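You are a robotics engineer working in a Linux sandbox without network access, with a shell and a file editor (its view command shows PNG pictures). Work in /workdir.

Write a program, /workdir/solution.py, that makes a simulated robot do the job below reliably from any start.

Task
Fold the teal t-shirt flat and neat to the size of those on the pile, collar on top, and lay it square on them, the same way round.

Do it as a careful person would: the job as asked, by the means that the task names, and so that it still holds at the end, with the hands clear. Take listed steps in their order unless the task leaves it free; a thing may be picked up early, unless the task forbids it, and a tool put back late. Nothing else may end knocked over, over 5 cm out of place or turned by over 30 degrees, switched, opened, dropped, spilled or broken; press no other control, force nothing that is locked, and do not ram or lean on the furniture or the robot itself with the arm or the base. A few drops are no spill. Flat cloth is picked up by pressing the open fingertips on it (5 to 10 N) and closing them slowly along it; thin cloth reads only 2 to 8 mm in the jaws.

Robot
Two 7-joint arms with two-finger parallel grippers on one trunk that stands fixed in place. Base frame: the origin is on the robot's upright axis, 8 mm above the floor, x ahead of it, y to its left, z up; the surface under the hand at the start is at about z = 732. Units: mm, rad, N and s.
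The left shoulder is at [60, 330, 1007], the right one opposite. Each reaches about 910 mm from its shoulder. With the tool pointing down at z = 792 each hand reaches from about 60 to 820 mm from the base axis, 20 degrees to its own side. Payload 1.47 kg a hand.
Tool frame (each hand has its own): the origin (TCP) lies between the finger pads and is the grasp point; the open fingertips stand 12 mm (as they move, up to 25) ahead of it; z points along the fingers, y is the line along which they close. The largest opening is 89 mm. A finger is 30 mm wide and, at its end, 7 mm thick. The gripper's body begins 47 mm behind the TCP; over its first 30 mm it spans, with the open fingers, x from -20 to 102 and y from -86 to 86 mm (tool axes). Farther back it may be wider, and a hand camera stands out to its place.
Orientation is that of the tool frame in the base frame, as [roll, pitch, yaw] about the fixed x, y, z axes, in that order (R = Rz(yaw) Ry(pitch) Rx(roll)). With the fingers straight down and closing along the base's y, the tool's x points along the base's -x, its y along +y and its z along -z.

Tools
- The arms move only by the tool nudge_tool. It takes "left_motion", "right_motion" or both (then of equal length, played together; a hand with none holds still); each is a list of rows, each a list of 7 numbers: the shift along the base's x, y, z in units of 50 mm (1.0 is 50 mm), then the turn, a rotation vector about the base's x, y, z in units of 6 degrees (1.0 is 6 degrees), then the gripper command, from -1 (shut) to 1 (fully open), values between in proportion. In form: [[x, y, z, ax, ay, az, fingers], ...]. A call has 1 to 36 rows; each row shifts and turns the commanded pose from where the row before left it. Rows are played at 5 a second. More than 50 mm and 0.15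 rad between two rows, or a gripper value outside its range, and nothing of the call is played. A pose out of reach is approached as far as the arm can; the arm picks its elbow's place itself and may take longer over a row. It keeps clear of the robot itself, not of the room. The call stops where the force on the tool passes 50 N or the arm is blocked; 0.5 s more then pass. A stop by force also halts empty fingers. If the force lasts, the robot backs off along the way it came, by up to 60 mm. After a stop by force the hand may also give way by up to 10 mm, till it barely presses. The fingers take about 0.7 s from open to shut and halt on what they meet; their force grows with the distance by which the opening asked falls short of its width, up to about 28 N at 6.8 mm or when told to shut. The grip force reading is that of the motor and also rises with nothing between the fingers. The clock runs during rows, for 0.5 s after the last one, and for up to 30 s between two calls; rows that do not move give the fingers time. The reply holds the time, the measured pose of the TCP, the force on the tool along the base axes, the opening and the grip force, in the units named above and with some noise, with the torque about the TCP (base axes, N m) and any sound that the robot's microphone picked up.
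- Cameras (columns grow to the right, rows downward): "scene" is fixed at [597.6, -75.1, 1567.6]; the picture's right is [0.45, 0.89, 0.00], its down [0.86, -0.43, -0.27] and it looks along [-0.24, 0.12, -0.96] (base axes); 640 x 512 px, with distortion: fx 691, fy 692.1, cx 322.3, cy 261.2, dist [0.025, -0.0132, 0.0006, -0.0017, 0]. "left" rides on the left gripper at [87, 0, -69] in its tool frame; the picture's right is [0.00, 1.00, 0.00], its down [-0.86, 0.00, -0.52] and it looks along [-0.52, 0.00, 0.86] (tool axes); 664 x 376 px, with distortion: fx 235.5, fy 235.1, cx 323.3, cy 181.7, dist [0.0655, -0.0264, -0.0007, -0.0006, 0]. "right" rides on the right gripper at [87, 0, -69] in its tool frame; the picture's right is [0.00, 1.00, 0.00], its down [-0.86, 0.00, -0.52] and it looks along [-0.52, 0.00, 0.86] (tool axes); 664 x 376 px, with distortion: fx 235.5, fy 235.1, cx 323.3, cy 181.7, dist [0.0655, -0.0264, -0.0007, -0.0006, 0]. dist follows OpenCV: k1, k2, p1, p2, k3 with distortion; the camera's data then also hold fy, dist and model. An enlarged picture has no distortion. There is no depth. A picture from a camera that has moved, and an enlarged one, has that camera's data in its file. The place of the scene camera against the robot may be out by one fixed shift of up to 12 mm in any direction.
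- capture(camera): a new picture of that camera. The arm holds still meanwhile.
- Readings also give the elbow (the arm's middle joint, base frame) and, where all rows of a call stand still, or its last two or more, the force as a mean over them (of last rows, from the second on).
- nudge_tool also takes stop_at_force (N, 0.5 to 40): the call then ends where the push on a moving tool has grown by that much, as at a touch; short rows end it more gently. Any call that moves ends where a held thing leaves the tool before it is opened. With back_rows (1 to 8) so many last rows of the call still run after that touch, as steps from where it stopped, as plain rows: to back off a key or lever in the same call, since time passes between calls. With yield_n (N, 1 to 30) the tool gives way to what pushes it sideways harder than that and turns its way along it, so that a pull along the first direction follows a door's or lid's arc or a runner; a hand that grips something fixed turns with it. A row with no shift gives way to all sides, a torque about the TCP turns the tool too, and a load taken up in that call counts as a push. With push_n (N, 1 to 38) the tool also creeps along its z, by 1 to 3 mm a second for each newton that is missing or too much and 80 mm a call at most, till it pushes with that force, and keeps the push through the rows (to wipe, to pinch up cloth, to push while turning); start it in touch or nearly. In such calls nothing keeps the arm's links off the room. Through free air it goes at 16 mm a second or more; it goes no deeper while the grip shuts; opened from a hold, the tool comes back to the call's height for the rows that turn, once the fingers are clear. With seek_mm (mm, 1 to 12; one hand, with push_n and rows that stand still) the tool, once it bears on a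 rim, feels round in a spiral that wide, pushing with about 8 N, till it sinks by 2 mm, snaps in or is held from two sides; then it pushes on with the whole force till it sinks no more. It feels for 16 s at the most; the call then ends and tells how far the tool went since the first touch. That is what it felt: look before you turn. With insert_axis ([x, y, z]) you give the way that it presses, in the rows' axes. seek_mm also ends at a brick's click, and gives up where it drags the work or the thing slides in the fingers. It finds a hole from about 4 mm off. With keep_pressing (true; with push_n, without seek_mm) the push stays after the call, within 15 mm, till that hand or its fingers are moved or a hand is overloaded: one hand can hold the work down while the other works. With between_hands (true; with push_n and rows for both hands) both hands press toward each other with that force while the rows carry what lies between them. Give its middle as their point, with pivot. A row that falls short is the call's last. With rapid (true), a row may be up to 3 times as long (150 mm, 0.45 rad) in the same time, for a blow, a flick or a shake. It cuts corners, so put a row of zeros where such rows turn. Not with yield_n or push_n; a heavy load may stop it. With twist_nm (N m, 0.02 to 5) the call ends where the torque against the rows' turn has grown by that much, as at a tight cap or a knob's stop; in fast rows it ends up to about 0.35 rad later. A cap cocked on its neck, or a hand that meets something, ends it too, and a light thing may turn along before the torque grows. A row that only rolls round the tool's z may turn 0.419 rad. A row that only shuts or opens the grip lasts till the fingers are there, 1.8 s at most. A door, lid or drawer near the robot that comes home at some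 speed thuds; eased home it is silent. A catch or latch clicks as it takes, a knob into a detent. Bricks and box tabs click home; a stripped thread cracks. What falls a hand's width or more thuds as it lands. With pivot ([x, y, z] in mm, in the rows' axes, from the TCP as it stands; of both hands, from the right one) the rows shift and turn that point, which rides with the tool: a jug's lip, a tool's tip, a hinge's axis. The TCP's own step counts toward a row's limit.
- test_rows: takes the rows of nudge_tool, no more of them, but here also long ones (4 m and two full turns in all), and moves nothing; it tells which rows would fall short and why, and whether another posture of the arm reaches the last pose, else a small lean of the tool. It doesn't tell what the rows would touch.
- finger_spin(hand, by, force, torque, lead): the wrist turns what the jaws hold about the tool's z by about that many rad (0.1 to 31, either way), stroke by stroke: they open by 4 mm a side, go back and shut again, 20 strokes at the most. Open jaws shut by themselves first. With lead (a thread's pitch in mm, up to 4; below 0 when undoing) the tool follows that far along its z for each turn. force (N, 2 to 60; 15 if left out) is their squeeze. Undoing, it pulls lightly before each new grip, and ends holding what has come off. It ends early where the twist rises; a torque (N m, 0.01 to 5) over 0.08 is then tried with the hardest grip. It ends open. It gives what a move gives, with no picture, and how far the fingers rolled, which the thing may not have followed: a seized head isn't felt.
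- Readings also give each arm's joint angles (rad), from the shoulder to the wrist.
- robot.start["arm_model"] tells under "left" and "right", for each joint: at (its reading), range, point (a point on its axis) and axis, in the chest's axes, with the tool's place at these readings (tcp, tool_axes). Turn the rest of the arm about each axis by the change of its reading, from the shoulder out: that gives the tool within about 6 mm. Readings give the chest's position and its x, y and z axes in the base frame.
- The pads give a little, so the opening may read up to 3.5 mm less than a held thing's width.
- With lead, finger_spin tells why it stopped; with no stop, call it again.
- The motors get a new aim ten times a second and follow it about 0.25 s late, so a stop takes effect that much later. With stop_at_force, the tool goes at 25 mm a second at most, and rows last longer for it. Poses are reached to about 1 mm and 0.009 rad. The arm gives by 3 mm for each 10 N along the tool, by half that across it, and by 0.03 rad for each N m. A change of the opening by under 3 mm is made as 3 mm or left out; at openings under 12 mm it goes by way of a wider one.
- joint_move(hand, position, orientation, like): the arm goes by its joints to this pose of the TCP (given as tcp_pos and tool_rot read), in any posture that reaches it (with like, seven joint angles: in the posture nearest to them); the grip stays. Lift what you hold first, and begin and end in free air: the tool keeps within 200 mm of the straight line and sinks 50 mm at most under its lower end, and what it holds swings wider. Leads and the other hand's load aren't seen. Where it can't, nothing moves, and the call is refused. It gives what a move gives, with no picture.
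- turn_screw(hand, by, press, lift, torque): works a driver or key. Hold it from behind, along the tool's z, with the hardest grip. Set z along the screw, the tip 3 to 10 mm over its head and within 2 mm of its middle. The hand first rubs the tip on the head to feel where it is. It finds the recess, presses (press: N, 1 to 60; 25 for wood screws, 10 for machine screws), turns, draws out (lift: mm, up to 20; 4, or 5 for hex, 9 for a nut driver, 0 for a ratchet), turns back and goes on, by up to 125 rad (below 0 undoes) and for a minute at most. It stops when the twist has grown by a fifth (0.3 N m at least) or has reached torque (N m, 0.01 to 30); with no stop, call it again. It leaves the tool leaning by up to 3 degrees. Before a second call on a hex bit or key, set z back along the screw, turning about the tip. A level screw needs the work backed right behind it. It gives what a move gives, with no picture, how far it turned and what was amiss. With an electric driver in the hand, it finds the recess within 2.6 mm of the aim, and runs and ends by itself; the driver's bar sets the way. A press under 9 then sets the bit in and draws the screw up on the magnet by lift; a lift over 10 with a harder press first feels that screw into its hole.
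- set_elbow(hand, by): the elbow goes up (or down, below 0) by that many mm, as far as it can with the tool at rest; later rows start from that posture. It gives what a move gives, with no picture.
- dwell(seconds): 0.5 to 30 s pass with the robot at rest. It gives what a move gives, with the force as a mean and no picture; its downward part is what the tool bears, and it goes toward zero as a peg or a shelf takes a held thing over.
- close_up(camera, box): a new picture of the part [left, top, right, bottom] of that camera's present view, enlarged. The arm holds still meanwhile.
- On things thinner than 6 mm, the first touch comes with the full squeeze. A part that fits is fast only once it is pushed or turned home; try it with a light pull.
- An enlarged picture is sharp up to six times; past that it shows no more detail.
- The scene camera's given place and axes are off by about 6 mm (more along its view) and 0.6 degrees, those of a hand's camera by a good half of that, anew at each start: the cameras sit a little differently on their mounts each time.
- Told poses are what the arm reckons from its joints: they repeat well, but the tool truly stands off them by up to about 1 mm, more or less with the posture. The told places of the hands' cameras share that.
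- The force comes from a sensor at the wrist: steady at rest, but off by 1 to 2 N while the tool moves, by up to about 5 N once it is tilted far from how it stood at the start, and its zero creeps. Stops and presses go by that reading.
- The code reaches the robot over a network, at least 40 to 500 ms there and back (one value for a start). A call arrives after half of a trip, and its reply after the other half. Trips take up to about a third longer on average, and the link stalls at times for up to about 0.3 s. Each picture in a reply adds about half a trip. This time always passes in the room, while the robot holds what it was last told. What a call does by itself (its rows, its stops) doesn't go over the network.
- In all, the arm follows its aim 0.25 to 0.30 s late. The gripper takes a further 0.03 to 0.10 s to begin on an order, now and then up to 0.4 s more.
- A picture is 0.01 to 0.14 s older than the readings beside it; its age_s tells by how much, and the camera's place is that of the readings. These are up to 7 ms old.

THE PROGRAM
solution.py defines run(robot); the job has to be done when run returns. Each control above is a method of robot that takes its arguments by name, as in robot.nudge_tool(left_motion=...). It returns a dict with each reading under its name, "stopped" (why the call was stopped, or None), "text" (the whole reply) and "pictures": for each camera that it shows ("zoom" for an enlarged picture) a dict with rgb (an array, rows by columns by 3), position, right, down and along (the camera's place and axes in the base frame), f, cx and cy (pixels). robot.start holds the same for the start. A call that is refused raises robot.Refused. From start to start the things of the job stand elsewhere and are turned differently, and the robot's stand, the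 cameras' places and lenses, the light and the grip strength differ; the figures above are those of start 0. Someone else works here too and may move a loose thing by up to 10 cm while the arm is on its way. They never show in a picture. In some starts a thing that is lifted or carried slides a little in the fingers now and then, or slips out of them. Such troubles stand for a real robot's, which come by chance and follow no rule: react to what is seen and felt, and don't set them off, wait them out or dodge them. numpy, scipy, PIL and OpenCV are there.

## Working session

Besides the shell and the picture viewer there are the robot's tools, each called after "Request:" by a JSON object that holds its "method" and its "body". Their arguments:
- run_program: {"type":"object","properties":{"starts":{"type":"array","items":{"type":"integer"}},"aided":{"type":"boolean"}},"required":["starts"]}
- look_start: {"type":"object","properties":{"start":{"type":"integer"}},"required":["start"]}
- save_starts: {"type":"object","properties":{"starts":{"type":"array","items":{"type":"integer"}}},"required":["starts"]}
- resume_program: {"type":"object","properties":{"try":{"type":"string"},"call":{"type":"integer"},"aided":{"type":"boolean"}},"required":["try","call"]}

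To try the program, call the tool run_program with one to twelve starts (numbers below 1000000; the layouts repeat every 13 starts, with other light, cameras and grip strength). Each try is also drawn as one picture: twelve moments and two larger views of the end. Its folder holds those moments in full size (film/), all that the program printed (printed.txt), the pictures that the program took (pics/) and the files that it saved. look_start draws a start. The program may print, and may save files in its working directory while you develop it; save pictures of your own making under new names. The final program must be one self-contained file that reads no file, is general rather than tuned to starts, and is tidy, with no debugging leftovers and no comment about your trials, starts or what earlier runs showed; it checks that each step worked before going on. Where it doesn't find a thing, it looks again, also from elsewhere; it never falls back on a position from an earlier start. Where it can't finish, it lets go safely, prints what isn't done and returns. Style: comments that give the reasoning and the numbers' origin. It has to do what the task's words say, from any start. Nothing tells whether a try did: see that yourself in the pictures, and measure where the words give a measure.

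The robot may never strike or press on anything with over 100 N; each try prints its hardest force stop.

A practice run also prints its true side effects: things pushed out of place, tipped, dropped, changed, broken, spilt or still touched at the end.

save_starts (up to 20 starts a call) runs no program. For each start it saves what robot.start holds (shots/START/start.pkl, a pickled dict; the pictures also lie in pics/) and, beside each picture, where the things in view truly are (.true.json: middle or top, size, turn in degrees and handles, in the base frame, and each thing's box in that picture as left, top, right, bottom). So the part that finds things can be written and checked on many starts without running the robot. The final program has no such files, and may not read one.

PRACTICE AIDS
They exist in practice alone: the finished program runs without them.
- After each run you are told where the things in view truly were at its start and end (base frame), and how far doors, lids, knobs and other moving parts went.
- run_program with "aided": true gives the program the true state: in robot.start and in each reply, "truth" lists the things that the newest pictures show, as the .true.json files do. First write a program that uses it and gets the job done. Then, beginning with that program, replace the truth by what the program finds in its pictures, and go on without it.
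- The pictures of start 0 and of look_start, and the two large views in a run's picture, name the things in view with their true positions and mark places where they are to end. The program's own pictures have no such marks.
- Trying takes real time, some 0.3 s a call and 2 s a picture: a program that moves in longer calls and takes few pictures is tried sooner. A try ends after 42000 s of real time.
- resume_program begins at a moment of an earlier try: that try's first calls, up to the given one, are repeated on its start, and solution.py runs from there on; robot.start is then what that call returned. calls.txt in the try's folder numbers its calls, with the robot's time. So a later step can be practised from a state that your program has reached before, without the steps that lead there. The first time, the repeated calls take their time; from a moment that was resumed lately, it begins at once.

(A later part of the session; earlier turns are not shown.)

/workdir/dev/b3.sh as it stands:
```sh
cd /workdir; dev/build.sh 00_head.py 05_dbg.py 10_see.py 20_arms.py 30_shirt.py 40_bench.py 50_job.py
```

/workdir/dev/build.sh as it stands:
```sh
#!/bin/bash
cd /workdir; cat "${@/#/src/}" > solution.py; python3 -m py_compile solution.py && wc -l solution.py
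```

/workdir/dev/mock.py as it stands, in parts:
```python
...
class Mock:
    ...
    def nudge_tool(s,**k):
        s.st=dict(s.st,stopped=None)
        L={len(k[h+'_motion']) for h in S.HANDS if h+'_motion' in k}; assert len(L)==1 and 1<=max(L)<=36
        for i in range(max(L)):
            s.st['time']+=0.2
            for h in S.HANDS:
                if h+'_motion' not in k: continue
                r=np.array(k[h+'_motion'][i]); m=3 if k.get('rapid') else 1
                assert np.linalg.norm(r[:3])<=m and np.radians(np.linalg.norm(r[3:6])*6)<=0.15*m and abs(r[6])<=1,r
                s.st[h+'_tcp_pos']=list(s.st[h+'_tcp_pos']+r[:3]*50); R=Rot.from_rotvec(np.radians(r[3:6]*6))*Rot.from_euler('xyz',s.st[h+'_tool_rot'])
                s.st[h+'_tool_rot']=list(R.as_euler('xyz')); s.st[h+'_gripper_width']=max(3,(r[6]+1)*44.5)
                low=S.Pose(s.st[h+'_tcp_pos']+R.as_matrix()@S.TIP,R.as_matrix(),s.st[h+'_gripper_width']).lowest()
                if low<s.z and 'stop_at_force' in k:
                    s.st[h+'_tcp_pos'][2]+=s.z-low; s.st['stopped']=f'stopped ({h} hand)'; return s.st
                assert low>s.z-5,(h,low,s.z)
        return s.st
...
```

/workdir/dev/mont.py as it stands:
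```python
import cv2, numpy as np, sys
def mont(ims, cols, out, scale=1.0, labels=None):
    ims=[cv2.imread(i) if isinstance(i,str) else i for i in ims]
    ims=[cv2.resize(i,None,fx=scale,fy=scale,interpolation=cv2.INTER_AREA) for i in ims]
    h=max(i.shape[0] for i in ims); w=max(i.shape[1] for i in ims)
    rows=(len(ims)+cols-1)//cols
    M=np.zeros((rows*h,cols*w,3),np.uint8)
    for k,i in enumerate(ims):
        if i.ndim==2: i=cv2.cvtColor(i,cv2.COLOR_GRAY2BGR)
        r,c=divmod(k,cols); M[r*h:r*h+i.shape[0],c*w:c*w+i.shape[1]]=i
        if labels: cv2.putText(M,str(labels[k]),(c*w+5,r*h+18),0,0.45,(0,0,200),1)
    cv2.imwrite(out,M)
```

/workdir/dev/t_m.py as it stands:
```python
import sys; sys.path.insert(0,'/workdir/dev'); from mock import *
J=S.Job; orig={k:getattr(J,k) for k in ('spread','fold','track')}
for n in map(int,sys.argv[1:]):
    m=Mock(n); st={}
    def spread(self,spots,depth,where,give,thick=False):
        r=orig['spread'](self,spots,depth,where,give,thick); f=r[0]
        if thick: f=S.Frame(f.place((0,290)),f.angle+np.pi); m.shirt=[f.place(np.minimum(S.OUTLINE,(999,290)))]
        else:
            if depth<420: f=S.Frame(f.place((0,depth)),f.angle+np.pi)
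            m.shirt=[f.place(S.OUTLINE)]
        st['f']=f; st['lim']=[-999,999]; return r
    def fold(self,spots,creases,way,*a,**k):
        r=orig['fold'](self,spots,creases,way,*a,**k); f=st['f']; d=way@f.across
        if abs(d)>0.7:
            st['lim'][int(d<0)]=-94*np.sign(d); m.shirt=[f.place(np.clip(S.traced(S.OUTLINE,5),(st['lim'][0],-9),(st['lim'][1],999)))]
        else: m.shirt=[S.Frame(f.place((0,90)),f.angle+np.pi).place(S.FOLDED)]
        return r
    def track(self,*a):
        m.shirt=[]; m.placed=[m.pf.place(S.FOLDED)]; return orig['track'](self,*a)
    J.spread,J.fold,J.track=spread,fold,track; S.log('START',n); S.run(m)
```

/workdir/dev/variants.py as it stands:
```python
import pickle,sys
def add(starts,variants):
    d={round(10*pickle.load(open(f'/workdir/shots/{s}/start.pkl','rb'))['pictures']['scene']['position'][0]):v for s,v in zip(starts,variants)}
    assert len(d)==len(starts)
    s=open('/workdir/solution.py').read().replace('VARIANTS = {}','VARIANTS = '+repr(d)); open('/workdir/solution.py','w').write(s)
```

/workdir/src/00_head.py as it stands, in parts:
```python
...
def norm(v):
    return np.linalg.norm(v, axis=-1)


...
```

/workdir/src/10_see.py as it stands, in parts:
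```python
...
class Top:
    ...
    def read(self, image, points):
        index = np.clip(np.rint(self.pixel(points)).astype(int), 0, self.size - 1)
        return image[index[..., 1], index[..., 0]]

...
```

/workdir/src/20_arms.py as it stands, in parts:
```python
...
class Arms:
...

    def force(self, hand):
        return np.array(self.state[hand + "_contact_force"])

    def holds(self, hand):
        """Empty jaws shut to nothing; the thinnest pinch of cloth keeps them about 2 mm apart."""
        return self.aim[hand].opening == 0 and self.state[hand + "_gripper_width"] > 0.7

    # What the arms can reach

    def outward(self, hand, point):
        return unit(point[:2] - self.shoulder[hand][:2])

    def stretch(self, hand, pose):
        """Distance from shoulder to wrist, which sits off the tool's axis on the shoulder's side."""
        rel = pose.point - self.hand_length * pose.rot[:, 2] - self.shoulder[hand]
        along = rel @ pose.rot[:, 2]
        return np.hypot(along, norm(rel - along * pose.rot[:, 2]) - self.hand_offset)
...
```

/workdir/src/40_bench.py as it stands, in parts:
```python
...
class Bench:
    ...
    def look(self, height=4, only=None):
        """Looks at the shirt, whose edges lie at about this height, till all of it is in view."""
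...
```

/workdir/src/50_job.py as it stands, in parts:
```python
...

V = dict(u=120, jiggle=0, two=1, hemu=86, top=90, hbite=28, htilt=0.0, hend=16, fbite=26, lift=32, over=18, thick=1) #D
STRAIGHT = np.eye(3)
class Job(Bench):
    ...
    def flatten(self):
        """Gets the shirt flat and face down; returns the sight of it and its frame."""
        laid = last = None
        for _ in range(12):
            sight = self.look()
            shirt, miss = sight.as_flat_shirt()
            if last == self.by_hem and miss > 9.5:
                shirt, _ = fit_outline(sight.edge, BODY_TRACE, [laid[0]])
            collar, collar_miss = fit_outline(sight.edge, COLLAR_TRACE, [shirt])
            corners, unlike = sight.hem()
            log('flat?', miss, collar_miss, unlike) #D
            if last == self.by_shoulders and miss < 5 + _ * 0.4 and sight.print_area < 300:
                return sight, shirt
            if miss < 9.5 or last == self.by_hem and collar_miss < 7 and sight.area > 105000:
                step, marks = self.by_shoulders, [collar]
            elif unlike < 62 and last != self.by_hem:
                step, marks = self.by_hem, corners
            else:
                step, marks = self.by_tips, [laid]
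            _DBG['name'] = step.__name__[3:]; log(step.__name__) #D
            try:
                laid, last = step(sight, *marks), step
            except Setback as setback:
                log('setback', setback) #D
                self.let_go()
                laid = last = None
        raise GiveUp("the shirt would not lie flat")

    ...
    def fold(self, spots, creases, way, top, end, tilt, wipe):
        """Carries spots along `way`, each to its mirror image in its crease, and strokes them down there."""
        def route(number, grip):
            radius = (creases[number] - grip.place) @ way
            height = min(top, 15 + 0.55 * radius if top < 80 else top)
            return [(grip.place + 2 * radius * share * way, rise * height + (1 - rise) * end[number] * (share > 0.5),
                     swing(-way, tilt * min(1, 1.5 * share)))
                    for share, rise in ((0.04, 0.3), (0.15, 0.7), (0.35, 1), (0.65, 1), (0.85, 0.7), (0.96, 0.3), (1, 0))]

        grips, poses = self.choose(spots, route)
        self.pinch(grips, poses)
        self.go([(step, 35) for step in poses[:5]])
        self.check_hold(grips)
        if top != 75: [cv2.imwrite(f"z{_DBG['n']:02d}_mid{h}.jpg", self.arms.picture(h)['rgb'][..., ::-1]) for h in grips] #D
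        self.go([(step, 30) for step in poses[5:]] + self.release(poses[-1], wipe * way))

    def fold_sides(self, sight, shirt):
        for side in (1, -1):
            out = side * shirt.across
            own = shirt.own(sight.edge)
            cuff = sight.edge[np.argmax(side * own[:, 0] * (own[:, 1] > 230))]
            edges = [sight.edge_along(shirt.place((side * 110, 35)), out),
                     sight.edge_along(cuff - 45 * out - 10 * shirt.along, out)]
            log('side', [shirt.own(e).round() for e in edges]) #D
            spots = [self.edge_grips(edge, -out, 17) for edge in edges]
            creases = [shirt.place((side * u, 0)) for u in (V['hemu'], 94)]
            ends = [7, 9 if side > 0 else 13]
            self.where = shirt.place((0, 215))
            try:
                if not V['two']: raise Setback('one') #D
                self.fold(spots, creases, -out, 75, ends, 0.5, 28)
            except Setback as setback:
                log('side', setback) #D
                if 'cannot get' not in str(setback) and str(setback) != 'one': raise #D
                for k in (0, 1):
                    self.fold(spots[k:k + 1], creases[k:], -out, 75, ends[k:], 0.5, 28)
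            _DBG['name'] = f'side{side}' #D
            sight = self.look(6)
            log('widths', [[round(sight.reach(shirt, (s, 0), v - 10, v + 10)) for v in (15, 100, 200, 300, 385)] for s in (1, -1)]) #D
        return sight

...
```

```bash
cd /workdir; python3 - <<'E'
s=open('src/20_arms.py').read()
s=s.replace('''    # What the arms can reach
''','''    def cramped(self, hand):
        """Whether the shoulder's two rolling joints have wound up against each other, near their ends."""
        angles = self.state[hand + "_joint angles"]
        return max(abs(angles[0]), abs(angles[2])) > 2.4

    # What the arms can reach
''')
open('src/20_arms.py','w').write(s)
s=open('src/50_job.py').read()
s=s.replace("        for _ in range(12):\n            sight = self.look()","        for attempt in range(V['rounds']):\n            sight = self.look()")
s=s.replace("miss < 5 + _ * 0.4","miss < 4.5 + attempt * 0.4")
s=s.replace("thick=1) #D","thick=1, rounds=7) #D")
s=s.replace("height = min(top, 15 + 0.55 * radius if top < 80 else top)","height = top or 15 + 0.5 * radius")
s=s.replace("if top != 75:","if top:").replace("-out, 75, ends","-out, None, ends")
open('src/50_job.py','w').write(s)
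E
bash dev/b3.sh; mkdir -p /tmp/m; cd /tmp/m; rm -f log.txt; time python3 /workdir/dev/t_m.py 0 1 3 4 5 6 7 8 9 10 11 12 13; grep -E "START|lay|track|Error|etback|side |placed " log.txt | grep -v truth | cut -c1-160
```

```text
1287 solution.py
[    0   0.0 c0] START 0
[    1  12.8 c19] lay [717, 89] 80.0 [-0.98  0.17] 211.79
[    1  30.2 c31] lay [777, 49] 60.0 [-0.87  0.5 ] 259.25
[    2  42.8 c40] lay [397, 169] 80.0 [ 0.98 -0.17] 227.71
[    2  55.4 c47] side [array([154.,  35.]), array([236., 327.])]
[    2  63.4 c54] side [array([-154.,   35.]), array([-237.,  326.])]
[    3  82.8 c81] track 1285.75 (290, 220, 120) 177.42
[    3  99.8 c89] look placed 50680.0 0.0 True
[    3  99.8 c90] placed [-106, -136] [104, 118]
[    3 101.4 c94] START 1
[    4  13.2 c16] look placed 26852.0 0.0 True
[    4  13.2 c19] lay [703, 107] 90.0 [-1.  0.] 213.72
[    4  30.2 c31] lay [763, 47] 70.0 [-0.94  0.34] 258.01
[    5  42.6 c40] lay [383, 67] 90.0 [1. 0.] 227.7
[    5  55.6 c47] side [array([153.,  35.]), array([239., 330.])]
[    5  63.6 c54] side [array([-154.,   35.]), array([-236.,  328.])]
[    6  83.4 c81] track 12.9 (200, 220, 120) 210.45
[    6  99.8 c89] look placed 50732.0 0.0 True
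[    6  99.8 c90] placed [-107, -135] [104, 118]
[    6 101.4 c94] START 3
[    7  13.6 c16] look placed 26728.0 0.0 True
[    7  13.6 c19] lay [596, 79] 70.0 [-0.94  0.34] 210.0
[    7  30.4 c31] lay [616, -101] 70.0 [-0.94  0.34] 258.46
[    8  43.0 c40] lay [436, -161] 170.0 [0.17 0.98] 227.71
[    8  56.6 c47] side [array([154.,  35.]), array([236., 327.])]
[    8  65.2 c54] side [array([-152.,   35.]), array([-237.,  329.])]
[    9  87.2 c81] track 1280.7 (290, 60, 15) 91.53
[    9 104.0 c89] look placed 50724.0 0.0 True
[    9 104.0 c90] placed [-110, -137] [102, 117]
[    9 106.0 c94] START 4
[   10  13.4 c16] look placed 26880.0 0.0 True
[   10  13.4 c19] lay [721, 114] 90.0 [-1.  0.] 211.83
[   10  29.8 c31] lay [781, 74] 70.0 [-0.94  0.34] 260.0
[   11  42.4 c40] lay [401, 74] 90.0 [1. 0.] 227.7
[   11  55.2 c47] side [array([153.,  35.]), array([239., 330.])]
[   11  63.2 c54] side [array([-154.,   35.]), array([-236.,  328.])]
[   12  82.8 c81] track 9.48 (260, 220, 15) 168.92
[   12  99.6 c89] look placed 50772.0 0.0 True
[   12  99.6 c90] placed [-108, -136] [102, 118]
[   12 101.2 c94] START 5
[   13  13.4 c16] look placed 26916.0 0.0 True
[   13  13.4 c17] setback the hands cannot get to the cloth there
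[   13  14.0 c24] lay [671, 70] 90.0 [-1.  0.] 210.72
[   14  30.8 c36] lay [731, 110] 70.0 [-0.94  0.34] 260.01
[   14  43.6 c45] lay [351, 30] 100.0 [0.98 0.17] 227.7
[   14  56.6 c52] side [array([153.,  35.]), array([239., 327.])]
[   14  64.4 c59] side [array([-154.,   35.]), array([-236.,  330.])]
[   15  84.2 c86] track 13.45 (200, 220, 15) 176.72
[   15 101.0 c94] look placed 50752.0 0.0 True
[   15 101.0 c95] placed [-100, -134] [110, 118]
[   15 102.6 c99] START 6
[   16  13.2 c16] look placed 26896.0 0.0 True
[   16  13.2 c19] lay [629, 166] 80.0 [-0.98  0.17] 212.77
[   16  30.4 c31] lay [669, 66] 70.0 [-0.94  0.34] 258.87
[   17  42.6 c40] lay [309, 186] 70.0 [ 0.94 -0.34] 227.7
[   17  54.8 c47] side [array([155.,  35.]), array([236., 327.])]
[   17  62.6 c54] side [array([-153.,   35.]), array([-237.,  328.])]
[   18  81.6 c81] track 1283.07 (290, 220, 60) 183.27
[   18  98.4 c89] look placed 50700.0 0.0 True
[   18  98.4 c90] placed [-103, -136] [109, 119]
[   18 100.0 c94] START 7
[   19  13.4 c16] look placed 26856.0 0.0 True
[   19  13.4 c19] lay [675, 51] 90.0 [-1.  0.] 209.42
[   19  30.2 c31] lay [755, -9] 90.0 [-1.  0.] 260.01
[   20  43.2 c40] lay [355, -9] 100.0 [0.98 0.17] 227.7
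[   20  56.6 c47] side [array([154.,  35.]), array([237., 329.])]
[   20  64.4 c54] side [array([-152.,   35.]), array([-238.,  328.])]
[   21  84.2 c81] track 7.93 (260, 220, 120) 192.12
[   21 100.8 c89] look placed 50712.0 0.0 True
[   21 100.8 c90] placed [-108, -134] [102, 118]
[   21 102.4 c94] START 8
[   22  13.2 c16] look placed 26756.0 0.0 True
[   22  13.2 c19] lay [797, 137] 90.0 [-1.  0.] 209.39
[   22  30.2 c31] lay [877, 77] 90.0 [-1.  0.] 258.01
[   22  43.0 c40] lay [457, 137] 80.0 [ 0.98 -0.17] 227.7
[   23  55.6 c47] side [array([154.,  35.]), array([237., 329.])]
[   23  63.6 c54] side [array([-154.,   35.]), array([-237.,  328.])]
[   24  83.0 c81] track 9.5 (290, 220, 120) 208.46
[   24  99.4 c89] look placed 50756.0 0.0 True
[   24  99.4 c90] placed [-103, -135] [109, 118]
[   24 101.0 c94] START 9
[   25  13.4 c16] look placed 26832.0 0.0 True
[   25  13.4 c19] lay [665, 33] 90.0 [-1.  0.] 211.93
[   25  30.0 c31] lay [745, -7] 90.0 [-1.  0.] 260.0
[   25  43.0 c40] lay [345, -27] 100.0 [0.98 0.17] 227.7
[   26  55.8 c47] side [array([153.,  35.]), array([239., 327.])]
[   26  63.6 c54] side [array([-152.,   35.]), array([-234.,  330.])]
[   27  83.6 c81] track 10.55 (230, 220, 60) 189.35
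[   27 100.2 c89] look placed 50764.0 0.0 True
[   27 100.2 c90] placed [-108, -136] [103, 118]
[   27 101.8 c94] START 10
[   28  13.8 c16] look placed 26884.0 0.0 True
[   28  13.8 c19] lay [762, -83] 90.0 [-1.  0.] 213.31
[   28  30.0 c31] lay [822, -63] 100.0 [-0.98 -0.17] 260.0
[   28  42.6 c40] lay [442, -63] 100.0 [0.98 0.17] 227.7
[   29  55.4 c47] side [array([154.,  35.]), array([237., 330.])]
[   29  63.2 c54] side [array([-154.,   35.]), array([-236.,  325.])]
[   30  83.2 c81] track 7.26 (290, 220, 15) 162.99
[   30  99.8 c89] look placed 50808.0 0.0 True
[   30  99.8 c90] placed [-106, -136] [104, 118]
[   30 101.4 c94] START 11
[   31  13.4 c16] look placed 26876.0 0.0 True
[   31  13.4 c19] lay [655, 257] 80.0 [-0.98  0.17] 212.93
[   31  30.4 c31] lay [695, 157] 70.0 [-0.94  0.34] 256.9
[   31  42.4 c40] lay [315, 237] 80.0 [ 0.98 -0.17] 227.7
[   32  54.8 c47] side [array([154.,  35.]), array([237., 328.])]
[   32  54.8 c47] side the hands cannot get to the cloth there
[   32  69.4 c58] side [array([-153.,   35.]), array([-237.,  330.])]
[   33  88.4 c85] track 1282.99 (260, 220, 120) 200.92
[   33 105.2 c93] look placed 50760.0 0.0 True
[   33 105.2 c94] placed [-105, -136] [105, 117]
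[   33 106.8 c98] START 12
[   34  13.2 c16] look placed 26832.0 0.0 True
[   34  13.2 c19] lay [739, 48] 90.0 [-1.  0.] 210.94
[   34  30.2 c31] lay [799, 48] 90.0 [-1.  0.] 260.01
[   34  43.0 c40] lay [399, 48] 90.0 [1. 0.] 227.7
[   35  56.0 c47] side [array([153.,  35.]), array([239., 330.])]
[   35  63.8 c54] side [array([-154.,   35.]), array([-236.,  328.])]
[   36  84.2 c81] track 12.68 (200, 220, 60) 186.7
[   36 100.8 c89] look placed 50736.0 0.0 True
[   36 100.8 c90] placed [-99, -135] [111, 118]
[   36 102.4 c94] START 13
[   37  13.6 c16] look placed 26992.0 0.0 True
[   37  13.6 c19] lay [624, -59] 110.0 [-0.94 -0.34] 212.65
[   37  29.0 c31] lay [664, -19] 110.0 [-0.94 -0.34] 258.46
[   38  41.2 c40] lay [284, -79] 100.0 [0.98 0.17] 227.7
[   38  53.8 c47] side [array([153.,  35.]), array([238., 328.])]
[   38  61.8 c54] side [array([-153.,   35.]), array([-237.,  331.])]
[   39  82.8 c81] track 1284.88 (290, 220, 15) 158.53
[   39  99.2 c89] look placed 50720.0 0.0 True
[   39  99.2 c90] placed [-106, -135] [105, 118]
real	0m39.628s
user	0m38.018s
sys	0m3.073s
```

```bash
cd /tmp/m; grep -vE "truth|\]   [lr] " log.txt | sed -n 1,50p | cut -c1-220
```

```text
[    0   0.0 c0] START 0
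[    0   0.0 c0] variant {'u': 120, 'jiggle': 0, 'two': 1, 'hemu': 86, 'top': 90, 'hbite': 28, 'htilt': 0.0, 'hend': 16, 'fbite': 26, 'lift': 32, 'over': 18, 'thick': 1, 'rounds': 7}
[    0   0.0 c1]   jm left [ 1.3 -0.4 -0.8  2.2 -0.3  1.3 -2.5]
[    0   0.0 c2]   jm right [ 1.7 -0.5 -1.1  2.  -0.4  1.4 -2.4]
[    0   0.2 c3]    ! 
[    0   0.2 c5] heap [537, 29, 719] 0.27
[    0   1.8 c6]    ! 
[    0   2.6 c7]    ! 
[    0   2.6 c7] felt 704.08 732.0
[    0   3.2 c8]    ! 
[    0   4.0 c9]    ! 
[    1   4.0 c10] pile [462, -245] -11.91 0.89 [191, 230] None
[    1   5.4 c11]    ! 
[    1  11.2 c12]    ! 
[    1  11.2 c12] felt 777.0 732.0
[    1  12.2 c13]    ! 
[    1  12.8 c14]    ! 
[    1  12.8 c16] look heap 26952.0 0.0 True
[    1  12.8 c17] flat? 21.15 8.26 inf
[    1  12.8 c17] by_tips
[    1  12.8 c18] grips [('right', 0.39, -70, 0), ('left', 0.21, -53, 0)]
[    1  12.8 c19] lay [717, 89] 80.0 [-0.98  0.17] 211.79
[    1  14.6 c20]    ! 
[    1  15.6 c21]    ! 
[    1  15.8 c22]    ! 
[    1  17.0 c23]    ! 
[    1  19.2 c24]    ! 
[    1  23.8 c25]    ! 
[    1  23.8 c25] span 459.79
[    1  30.2 c26]    ! 
[    1  30.2 c28] look tips 93488.0 0.0 True
[    1  30.2 c29] flat? 15.46 6.89 6.26
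[    1  30.2 c29] by_hem
[    1  30.2 c30] grips [('left', 0.22, 79, 0), ('right', 0.25, 79, 0)]
[    1  30.2 c31] lay [777, 49] 60.0 [-0.87  0.5 ] 259.25
[    1  33.6 c32]    ! 
[    1  35.8 c33]    ! 
[    1  37.2 c34]    ! 
[    1  37.2 c34] span 317.25
[    1  42.8 c35]    ! 
[    1  42.8 c37] look hem 140108.0 0.0 True
[    1  42.8 c38] flat? 1.06 1.07 5.1
[    1  42.8 c38] by_shoulders
[    2  42.8 c39] grips [('left', 0.2, 40, 0), ('right', 0.33, 80, 0)]
[    2  42.8 c40] lay [397, 169] 80.0 [ 0.98 -0.17] 227.71
[    2  45.8 c41]    ! 
[    2  48.6 c42]    ! 
[    2  49.8 c43]    ! 
[    2  49.8 c43] span 265.71
[    2  55.4 c44]    ! 
```

```bash
cd /tmp/m; grep -vE "truth|\]   [lr] | ! $" log.txt | sed -n 30,60p | cut -c1-220; cd /workdir; python3 - <<'E'
import sys,glob; sys.path.insert(0,'dev')
from mont import *
fs=sorted(glob.glob('/tmp/m/v0*.jpg'))[:12]
print(fs)
mont(fs,4,'view/o.png',0.7,[f.split('/')[-1] for f in fs])
E
```

```text
[    2  55.4 c48] grips [('left', 0.66, -10, 12), ('right', 2.12, 35, 47)]
[    2  63.4 c53] look side1 108976.0 0.0 True
[    2  63.4 c54] widths [[94, 94, 94, 94, 94], [152, 153, 154, 224, 165]]
[    2  63.4 c54] side [array([-154.,   35.]), array([-237.,  326.])]
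[    2  63.4 c55] grips [('left', 0.8, -10, 18), ('right', 0.44, -10, 0)]
[    2  71.4 c60] look side-1 79128.0 0.0 True
[    2  71.4 c61] widths [[94, 94, 94, 94, 94], [95, 95, 96, 96, 96]]
[    2  71.4 c61] half -0.84 [array([ 72., 418.]), array([-74., 419.])]
[    3  71.4 c62] grips [('left', 0.33, 79, 0), ('right', 0.77, 79, 24)]
[    3  80.2 c69] look half 40280.0 0.0 True
[    3  81.0 c72] pile [459, -233] 167.98 11.87 [216, 260] None
[    3  81.4 c74] pile [453, -245] 168.29 9.11 [211, 252] None
[    3  81.6 c76] pile [457, -244] 167.2 10.2 [214, 256] None
[    3  81.8 c78] pile [454, -242] 167.6 9.0 [211, 253] None
[    3  82.8 c80] look packet 41228.0 0.0 True
[    3  82.8 c81] packet 1.08 [np.float64(94.44235859657368), np.float64(94.51652291370654)] 228.0 [-1, 205]
[    3  82.8 c81] track 1285.75 (290, 220, 120) 177.42
[    3  82.8 c82] grips [('right', 0.62, 80, 6)]
[    3  99.8 c89] look placed 50680.0 0.0 True
[    3  99.8 c90] placed [-106, -136] [104, 118]
[    3 101.4 c94] START 1
[    3 101.4 c94] variant {'u': 120, 'jiggle': 0, 'two': 1, 'hemu': 86, 'top': 90, 'hbite': 28, 'htilt': 0.0, 'hend': 16, 'fbite': 26, 'lift': 32, 'over': 18, 'thick': 1, 'rounds': 7}
[    3   0.0 c1]   jm left [ 1.3 -0.4 -0.7  2.1 -0.3  1.3 -2.5]
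[    3   0.0 c2]   jm right [ 1.2 -0.3 -0.6  2.1 -0.2  1.3 -2.6]
[    3   0.2 c5] heap [583, -73, 731] 0.99
[    3   3.0 c7] felt 716.14 740.0
[    4   4.4 c10] pile [545, -301] 30.08 1.0 [192, 230] None
[    4  11.6 c12] felt 785.0 740.0
[    4  13.2 c16] look placed 26852.0 0.0 True
[    4  13.2 c17] flat? 22.99 12.13 inf
[    4  13.2 c17] by_tips
['/tmp/m/v01_half.jpg', '/tmp/m/v01_table.jpg', '/tmp/m/v02_heap.jpg', '/tmp/m/v03_r0.jpg', '/tmp/m/v03_tips.jpg', '/tmp/m/v04_hem.jpg', '/tmp/m/v04_placed.jpg', '/tmp/m/v04_r1.jpg', '/tmp/m/v05_shoulders.jpg', '/tmp/m/v05_side1s.jpg', '/tmp/m/v06_side1.jpg', '/tmp/m/v06_side1h.jpg']
```

```bash
cd /workdir; python3 - <<'E'
s=open('dev/mock.py').read()
s=s.replace("""                if low<s.z and 'stop_at_force' in k:
                    s.st[h+'_tcp_pos'][2]+=s.z-low;""","""                zz=s.z+43*(np.linalg.norm(s.st[h+'_tcp_pos'][:2]-s.pf.origin)<80)
                if low<zz and 'stop_at_force' in k:
                    s.st[h+'_tcp_pos'][2]+=zz-low;""")
open('dev/mock.py','w').write(s)
E
cd /tmp/m; rm -f log.txt *.jpg; time python3 /workdir/dev/t_m.py 0 1 3 4 5 6 7 8 9 10 11 12 13; grep -E "START|track|Error|etback|\] placed " log.txt | grep -v truth | cut -c1-160
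```

```text
Not done: the hands cannot get to the cloth there
[    0   0.0 c0] START 0
[    3  79.0 c75] track 4.7 (290, 15, 15) -2.24
[    3  95.8 c84] placed [-96, -116] [96, 116]
[    3  97.4 c88] START 1
[    5  79.6 c75] track 4.32 (290, 15, 15) 30.0
[    6  95.8 c84] placed [-96, -116] [96, 115]
[    6  97.4 c88] START 3
[    8  83.4 c75] track 4.23 (290, 15, 15) -87.79
[    8 100.2 c84] placed [-96, -117] [96, 115]
[    8 101.8 c88] START 4
[   11  79.0 c75] track 9.47 (230, 15, 15) -11.02
[   11  96.8 c84] placed [-96, -117] [96, 115]
[   11  98.4 c88] START 5
[   12  10.4 c17] setback the hands cannot get to the cloth there
[   14  80.6 c80] track 5.67 (290, 15, 15) -3.04
[   14  98.4 c89] placed [-96, -117] [96, 115]
[   14 100.0 c93] START 6
[   17  77.8 c75] track 5.75 (290, 15, 60) 3.98
[   17  95.2 c84] placed [-96, -117] [96, 115]
[   17  96.8 c88] START 7
[   20  80.4 c75] track 7.28 (260, 15, 15) 12.0
[   20  98.6 c84] placed [-96, -116] [96, 115]
[   20  99.8 c88] START 8
[   23  79.2 c75] track 1278.59 (290, 15, 15) 27.93
    raise Setback("the hands cannot get to the cloth there")
solution.Setback: the hands cannot get to the cloth there
[   24  80.4 c77] START 9
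[   26  79.8 c75] track 4.9 (290, 15, 15) 10.0
[   26  98.0 c84] placed [-96, -117] [96, 115]
[   26  99.6 c88] START 10
[   29  79.4 c75] track 10.6 (200, 15, 60) -17.07
[   30  97.2 c84] placed [-96, -117] [96, 116]
[   30  98.8 c88] START 11
[   32  84.6 c79] track 6.43 (290, 15, 15) 20.92
[   33 102.2 c88] placed [-96, -117] [96, 115]
[   33 103.8 c92] START 12
[   35  80.4 c75] track 5.51 (290, 15, 15) 7.08
[   36  98.0 c84] placed [-96, -117] [96, 115]
[   36  99.6 c88] START 13
[   39  79.0 c75] track 4.36 (290, 15, 15) -22.18
[   39  96.6 c84] placed [-96, -116] [96, 115]
real	0m39.341s
user	0m37.700s
sys	0m3.012s
```

```bash
cd /workdir; bash dev/b3.sh; python3 - <<'E'
import sys; sys.path.insert(0,'dev')
import variants
starts=[0,1,3,4,5,6,7,8,9,10,11,12]
vs=[]
for k,s in enumerate(starts):
    vs.append(dict(u=(105,122,138)[k%3], jiggle=(k//3)%2, two=(1,1,1,0)[k%4], top=(70,120,170)[(k+k//3)%3], fbite=(20,32)[k%2], lift=(22,42)[(k//2)%2], rounds=6))
variants.add(starts,vs)
for s,v in zip(starts,vs): print(s,v)
E
```

```text
1287 solution.py
0 {'u': 105, 'jiggle': 0, 'two': 1, 'top': 70, 'fbite': 20, 'lift': 22, 'rounds': 6}
1 {'u': 122, 'jiggle': 0, 'two': 1, 'top': 120, 'fbite': 32, 'lift': 22, 'rounds': 6}
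3 {'u': 138, 'jiggle': 0, 'two': 1, 'top': 170, 'fbite': 20, 'lift': 42, 'rounds': 6}
4 {'u': 105, 'jiggle': 1, 'two': 0, 'top': 120, 'fbite': 32, 'lift': 42, 'rounds': 6}
5 {'u': 122, 'jiggle': 1, 'two': 1, 'top': 170, 'fbite': 20, 'lift': 22, 'rounds': 6}
6 {'u': 138, 'jiggle': 1, 'two': 1, 'top': 70, 'fbite': 32, 'lift': 22, 'rounds': 6}
7 {'u': 105, 'jiggle': 0, 'two': 1, 'top': 170, 'fbite': 20, 'lift': 42, 'rounds': 6}
8 {'u': 122, 'jiggle': 0, 'two': 0, 'top': 70, 'fbite': 32, 'lift': 42, 'rounds': 6}
9 {'u': 138, 'jiggle': 0, 'two': 1, 'top': 120, 'fbite': 20, 'lift': 22, 'rounds': 6}
10 {'u': 105, 'jiggle': 1, 'two': 1, 'top': 70, 'fbite': 32, 'lift': 22, 'rounds': 6}
11 {'u': 122, 'jiggle': 1, 'two': 1, 'top': 120, 'fbite': 20, 'lift': 42, 'rounds': 6}
12 {'u': 138, 'jiggle': 1, 'two': 0, 'top': 170, 'fbite': 32, 'lift': 42, 'rounds': 6}
```

Request:
{"method": "run_program", "body": {"starts": [0,1,3,4,5,6,7,8,9,10,11,12], "aided": true}}

```text
start 0: the program ran to its end; ended at 216 s after 93 calls; force stops 0; side effects: none; picture: runs/015_start0/film.png
truly, at the start (base frame, mm): teal t-shirt middle [540.0, 31.0, 758.0], its own corners (two of the hem, then the upper outer ends) [[553.0, 16.0, 734.0], [552.0, 83.0, 734.0], [550.0, 125.0, 738.0], [562.0, -66.0, 733.0]], the middle of its top edge [597.0, 131.0, 734.0], 24% lying open; folded orange t-shirt middle [463.0, -245.0, 764.0], turned -102.0 degrees; folded white t-shirt middle [472.0, -248.0, 742.0], turned -104.0 degrees
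truly, at the end (base frame, mm): teal t-shirt middle [715.0, 132.0, 745.0], its own corners (two of the hem, then the upper outer ends) [[599.0, 156.0, 734.0], [826.0, 312.0, 740.0], [580.0, 257.0, 744.0], [701.0, 5.0, 782.0]], the middle of its top edge [783.0, 137.0, 737.0], 32% lying open; folded orange t-shirt middle [463.0, -245.0, 764.0], turned -102.0 degrees
Not done: the shirt would not lie flat

start 1: the program ran to its end; ended at 156 s after 79 calls; force stops 0; side effects: none; picture: runs/015_start1/film.png
truly, at the start (base frame, mm): teal t-shirt middle [583.0, -67.0, 766.0], its own corners (two of the hem, then the upper outer ends) [[602.0, -67.0, 742.0], [549.0, -26.0, 742.0], [516.0, 0.0, 746.0], [671.0, -112.0, 741.0]], the middle of its top edge [541.0, 40.0, 742.0], 24% lying open; folded orange t-shirt middle [546.0, -301.0, 772.0], turned -60.0 degrees; folded white t-shirt middle [552.0, -295.0, 751.0], turned -62.0 degrees
truly, at the end (base frame, mm): teal t-shirt middle [601.0, 77.0, 746.0], its own corners (two of the hem, then the upper outer ends) [[388.0, -88.0, 746.0], [391.0, 217.0, 746.0], [679.0, 260.0, 742.0], [690.0, -102.0, 742.0]], the middle of its top edge [786.0, 84.0, 742.0], 91% lying open; folded orange t-shirt middle [546.0, -301.0, 772.0], turned -60.0 degrees
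Not done: the shirt would not lie flat

start 3: the program ran to its end; ended at 172 s after 83 calls; force stops 0; side effects: none; picture: runs/015_start3/film.png
truly, at the start (base frame, mm): teal t-shirt middle [378.0, -57.0, 769.0], its own corners (two of the hem, then the upper outer ends) [[396.0, -63.0, 745.0], [360.0, -7.0, 745.0], [337.0, 29.0, 749.0], [446.0, -128.0, 744.0]], the middle of its top edge [374.0, 58.0, 745.0], 24% lying open; folded orange t-shirt middle [446.0, -394.0, 775.0], turned -98.0 degrees; folded white t-shirt middle [456.0, -397.0, 753.0], turned -101.0 degrees
truly, at the end (base frame, mm): teal t-shirt middle [413.0, -80.0, 748.0], its own corners (two of the hem, then the upper outer ends) [[216.0, 108.0, 755.0], [507.0, 164.0, 750.0], [659.0, -131.0, 751.0], [311.0, -144.0, 762.0]], the middle of its top edge [447.0, -270.0, 748.0], 91% lying open; folded orange t-shirt middle [446.0, -394.0, 775.0], turned -98.0 degrees
Not done: the shirt would not lie flat

start 4: the program ran to its end; ended at 222 s after 89 calls; force stops 0; side effects: none; picture: runs/015_start4/film.png
truly, at the start (base frame, mm): teal t-shirt middle [581.0, 59.0, 761.0], its own corners (two of the hem, then the upper outer ends) [[600.0, 58.0, 737.0], [549.0, 102.0, 737.0], [517.0, 129.0, 741.0], [667.0, 10.0, 737.0]], the middle of its top edge [544.0, 168.0, 737.0], 24% lying open; folded orange t-shirt middle [639.0, -298.0, 767.0], turned -101.0 degrees
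truly, at the end (base frame, mm): teal t-shirt middle [657.0, 101.0, 742.0], its own corners (two of the hem, then the upper outer ends) [[757.0, -163.0, 737.0], [493.0, -29.0, 737.0], [553.0, 308.0, 742.0], [549.0, 71.0, 737.0]], the middle of its top edge [708.0, 279.0, 737.0], 58% lying open
Not done: the shirt would not lie flat

start 5: the program ran to its end; ended at 46 s after 52 calls; force stops 0; side effects: none; picture: runs/015_start5/film.png
truly, at the start (base frame, mm): teal t-shirt middle [573.0, -106.0, 757.0], its own corners (two of the hem, then the upper outer ends) [[589.0, -116.0, 732.0], [568.0, -53.0, 732.0], [554.0, -13.0, 736.0], [622.0, -192.0, 732.0]], the middle of its top edge [597.0, 6.0, 733.0], 24% lying open; folded orange t-shirt middle [534.0, -350.0, 762.0], turned -83.0 degrees; folded white t-shirt middle [545.0, -343.0, 741.0], turned -85.0 degrees
truly, at the end (base frame, mm): teal t-shirt middle [573.0, -106.0, 757.0], its own corners (two of the hem, then the upper outer ends) [[589.0, -116.0, 732.0], [568.0, -53.0, 732.0], [554.0, -13.0, 736.0], [622.0, -192.0, 732.0]], the middle of its top edge [597.0, 6.0, 733.0], 24% lying open; folded orange t-shirt middle [534.0, -350.0, 762.0], turned -83.0 degrees; folded white t-shirt middle [545.0, -343.0, 741.0], turned -85.0 degrees
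Not done: the shirt would not lie flat

start 6: the program ran to its end; ended at 237 s after 132 calls; force stops 0; side effects: none; picture: runs/015_start6/film.png
truly, at the start (base frame, mm): teal t-shirt middle [510.0, -10.0, 762.0], its own corners (two of the hem, then the upper outer ends) [[528.0, -14.0, 737.0], [487.0, 38.0, 737.0], [460.0, 71.0, 741.0], [585.0, -74.0, 737.0]], the middle of its top edge [494.0, 104.0, 737.0], 24% lying open; folded orange t-shirt middle [471.0, -217.0, 767.0], turned -106.0 degrees; folded white t-shirt middle [480.0, -214.0, 746.0], turned -108.0 degrees
truly, at the end (base frame, mm): teal t-shirt middle [444.0, -203.0, 767.0], its own corners (two of the hem, then the upper outer ends) [[572.0, -172.0, 751.0], [550.0, -237.0, 750.0], [412.0, -192.0, 785.0], [436.0, -158.0, 795.0]], the middle of its top edge [500.0, -219.0, 759.0], 27% lying open; folded orange t-shirt middle [261.0, -180.0, 767.0], turned -94.0 degrees; folded white t-shirt middle [319.0, -185.0, 746.0], turned -99.0 degrees

start 7: the program ran to its end; ended at 89 s after 63 calls; force stops 0; side effects: none; picture: runs/015_start7/film.png
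truly, at the start (base frame, mm): teal t-shirt middle [517.0, -64.0, 771.0], its own corners (two of the hem, then the upper outer ends) [[534.0, -74.0, 747.0], [510.0, -11.0, 747.0], [495.0, 28.0, 751.0], [570.0, -148.0, 746.0]], the middle of its top edge [537.0, 49.0, 747.0], 24% lying open; folded orange t-shirt middle [613.0, -346.0, 777.0], turned -68.0 degrees; folded white t-shirt middle [621.0, -339.0, 756.0], turned -70.0 degrees
truly, at the end (base frame, mm): teal t-shirt middle [582.0, 75.0, 756.0], its own corners (two of the hem, then the upper outer ends) [[436.0, -119.0, 747.0], [383.0, 142.0, 750.0], [556.0, 185.0, 747.0], [697.0, -56.0, 747.0]], the middle of its top edge [710.0, 168.0, 747.0], 64% lying open
Not done: the shirt would not lie flat

start 8: the program ran to its end; ended at 177 s after 79 calls; force stops 0; side effects: none; picture: runs/015_start8/film.png
truly, at the start (base frame, mm): teal t-shirt middle [640.0, 20.0, 759.0], its own corners (two of the hem, then the upper outer ends) [[655.0, 9.0, 735.0], [638.0, 73.0, 735.0], [626.0, 114.0, 739.0], [684.0, -69.0, 735.0]], the middle of its top edge [670.0, 131.0, 735.0], 24% lying open; folded orange t-shirt middle [712.0, -269.0, 765.0], turned -72.0 degrees; folded white t-shirt middle [721.0, -257.0, 744.0], turned -75.0 degrees
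truly, at the end (base frame, mm): teal t-shirt middle [730.0, 138.0, 739.0], its own corners (two of the hem, then the upper outer ends) [[531.0, 270.0, 740.0], [555.0, -26.0, 744.0], [820.0, -98.0, 744.0], [810.0, 377.0, 747.0]], the middle of its top edge [733.0, 135.0, 740.0], 69% lying open
Not done: the shirt would not lie flat

start 9: the program ran to its end; ended at 182 s after 103 calls; force stops 0; side effects: none; picture: runs/015_start9/film.png
truly, at the start (base frame, mm): teal t-shirt middle [586.0, 18.0, 761.0], its own corners (two of the hem, then the upper outer ends) [[605.0, 16.0, 736.0], [557.0, 63.0, 736.0], [527.0, 92.0, 740.0], [669.0, -36.0, 736.0]], the middle of its top edge [556.0, 129.0, 736.0], 24% lying open; folded orange t-shirt middle [541.0, -379.0, 766.0], turned -70.0 degrees; folded white t-shirt middle [549.0, -371.0, 745.0], turned -73.0 degrees
truly, at the end (base frame, mm): teal t-shirt middle [541.0, -380.0, 776.0], its own corners (two of the hem, then the upper outer ends) [[609.0, -311.0, 762.0], [635.0, -368.0, 768.0], [527.0, -380.0, 767.0], [581.0, -363.0, 771.0]], the middle of its top edge [619.0, -360.0, 762.0], 26% lying open; folded orange t-shirt middle [401.0, -448.0, 766.0], turned -58.0 degrees; folded white t-shirt middle [516.0, -384.0, 745.0], turned -73.0 degrees

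start 10: the program ran to its end; ended at 228 s after 90 calls; force stops 0; side effects: none; picture: runs/015_start10/film.png
truly, at the start (base frame, mm): teal t-shirt middle [645.0, -219.0, 758.0], its own corners (two of the hem, then the upper outer ends) [[661.0, -230.0, 734.0], [642.0, -166.0, 734.0], [629.0, -126.0, 738.0], [692.0, -306.0, 734.0]], the middle of its top edge [672.0, -108.0, 734.0], 24% lying open; folded orange t-shirt middle [629.0, -524.0, 764.0], turned -97.0 degrees; folded white t-shirt middle [639.0, -523.0, 743.0], turned -100.0 degrees
truly, at the end (base frame, mm): teal t-shirt middle [734.0, -160.0, 741.0], its own corners (two of the hem, then the upper outer ends) [[622.0, -99.0, 739.0], [771.0, 83.0, 734.0], [573.0, -37.0, 736.0], [776.0, -371.0, 770.0]], the middle of its top edge [656.0, -289.0, 734.0], 47% lying open
Not done: the shirt would not lie flat

start 11: the program ran to its end; ended at 94 s after 58 calls; force stops 0; side effects: none; picture: runs/015_start11/film.png
truly, at the start (base frame, mm): teal t-shirt middle [516.0, 141.0, 769.0], its own corners (two of the hem, then the upper outer ends) [[535.0, 140.0, 745.0], [486.0, 186.0, 745.0], [455.0, 214.0, 749.0], [599.0, 89.0, 744.0]], the middle of its top edge [484.0, 252.0, 745.0], 24% lying open; folded orange t-shirt middle [533.0, -142.0, 775.0], turned -79.0 degrees; folded white t-shirt middle [544.0, -131.0, 753.0], turned -81.0 degrees
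truly, at the end (base frame, mm): teal t-shirt middle [562.0, -105.0, 765.0], its own corners (two of the hem, then the upper outer ends) [[460.0, -310.0, 747.0], [361.0, -73.0, 745.0], [500.0, -17.0, 749.0], [716.0, -208.0, 744.0]], the middle of its top edge [679.0, 3.0, 745.0], 66% lying open
Not done: the shirt would not lie flat

start 12: the program ran to its end; ended at 179 s after 84 calls; force stops 0; side effects: none; picture: runs/015_start12/film.png
truly, at the start (base frame, mm): teal t-shirt middle [543.0, 49.0, 770.0], its own corners (two of the hem, then the upper outer ends) [[555.0, 35.0, 745.0], [551.0, 101.0, 746.0], [547.0, 143.0, 750.0], [569.0, -47.0, 745.0]], the middle of its top edge [594.0, 152.0, 746.0], 24% lying open; folded orange t-shirt middle [557.0, -343.0, 775.0], turned -83.0 degrees; folded white t-shirt middle [568.0, -331.0, 754.0], turned -85.0 degrees
truly, at the end (base frame, mm): teal t-shirt middle [638.0, 16.0, 752.0], its own corners (two of the hem, then the upper outer ends) [[425.0, -131.0, 755.0], [441.0, 178.0, 746.0], [765.0, 200.0, 766.0], [738.0, -176.0, 745.0]], the middle of its top edge [687.0, -11.0, 752.0], 75% lying open; folded orange t-shirt middle [557.0, -343.0, 775.0], turned -83.0 degrees
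Not done: the shirt would not lie flat
```

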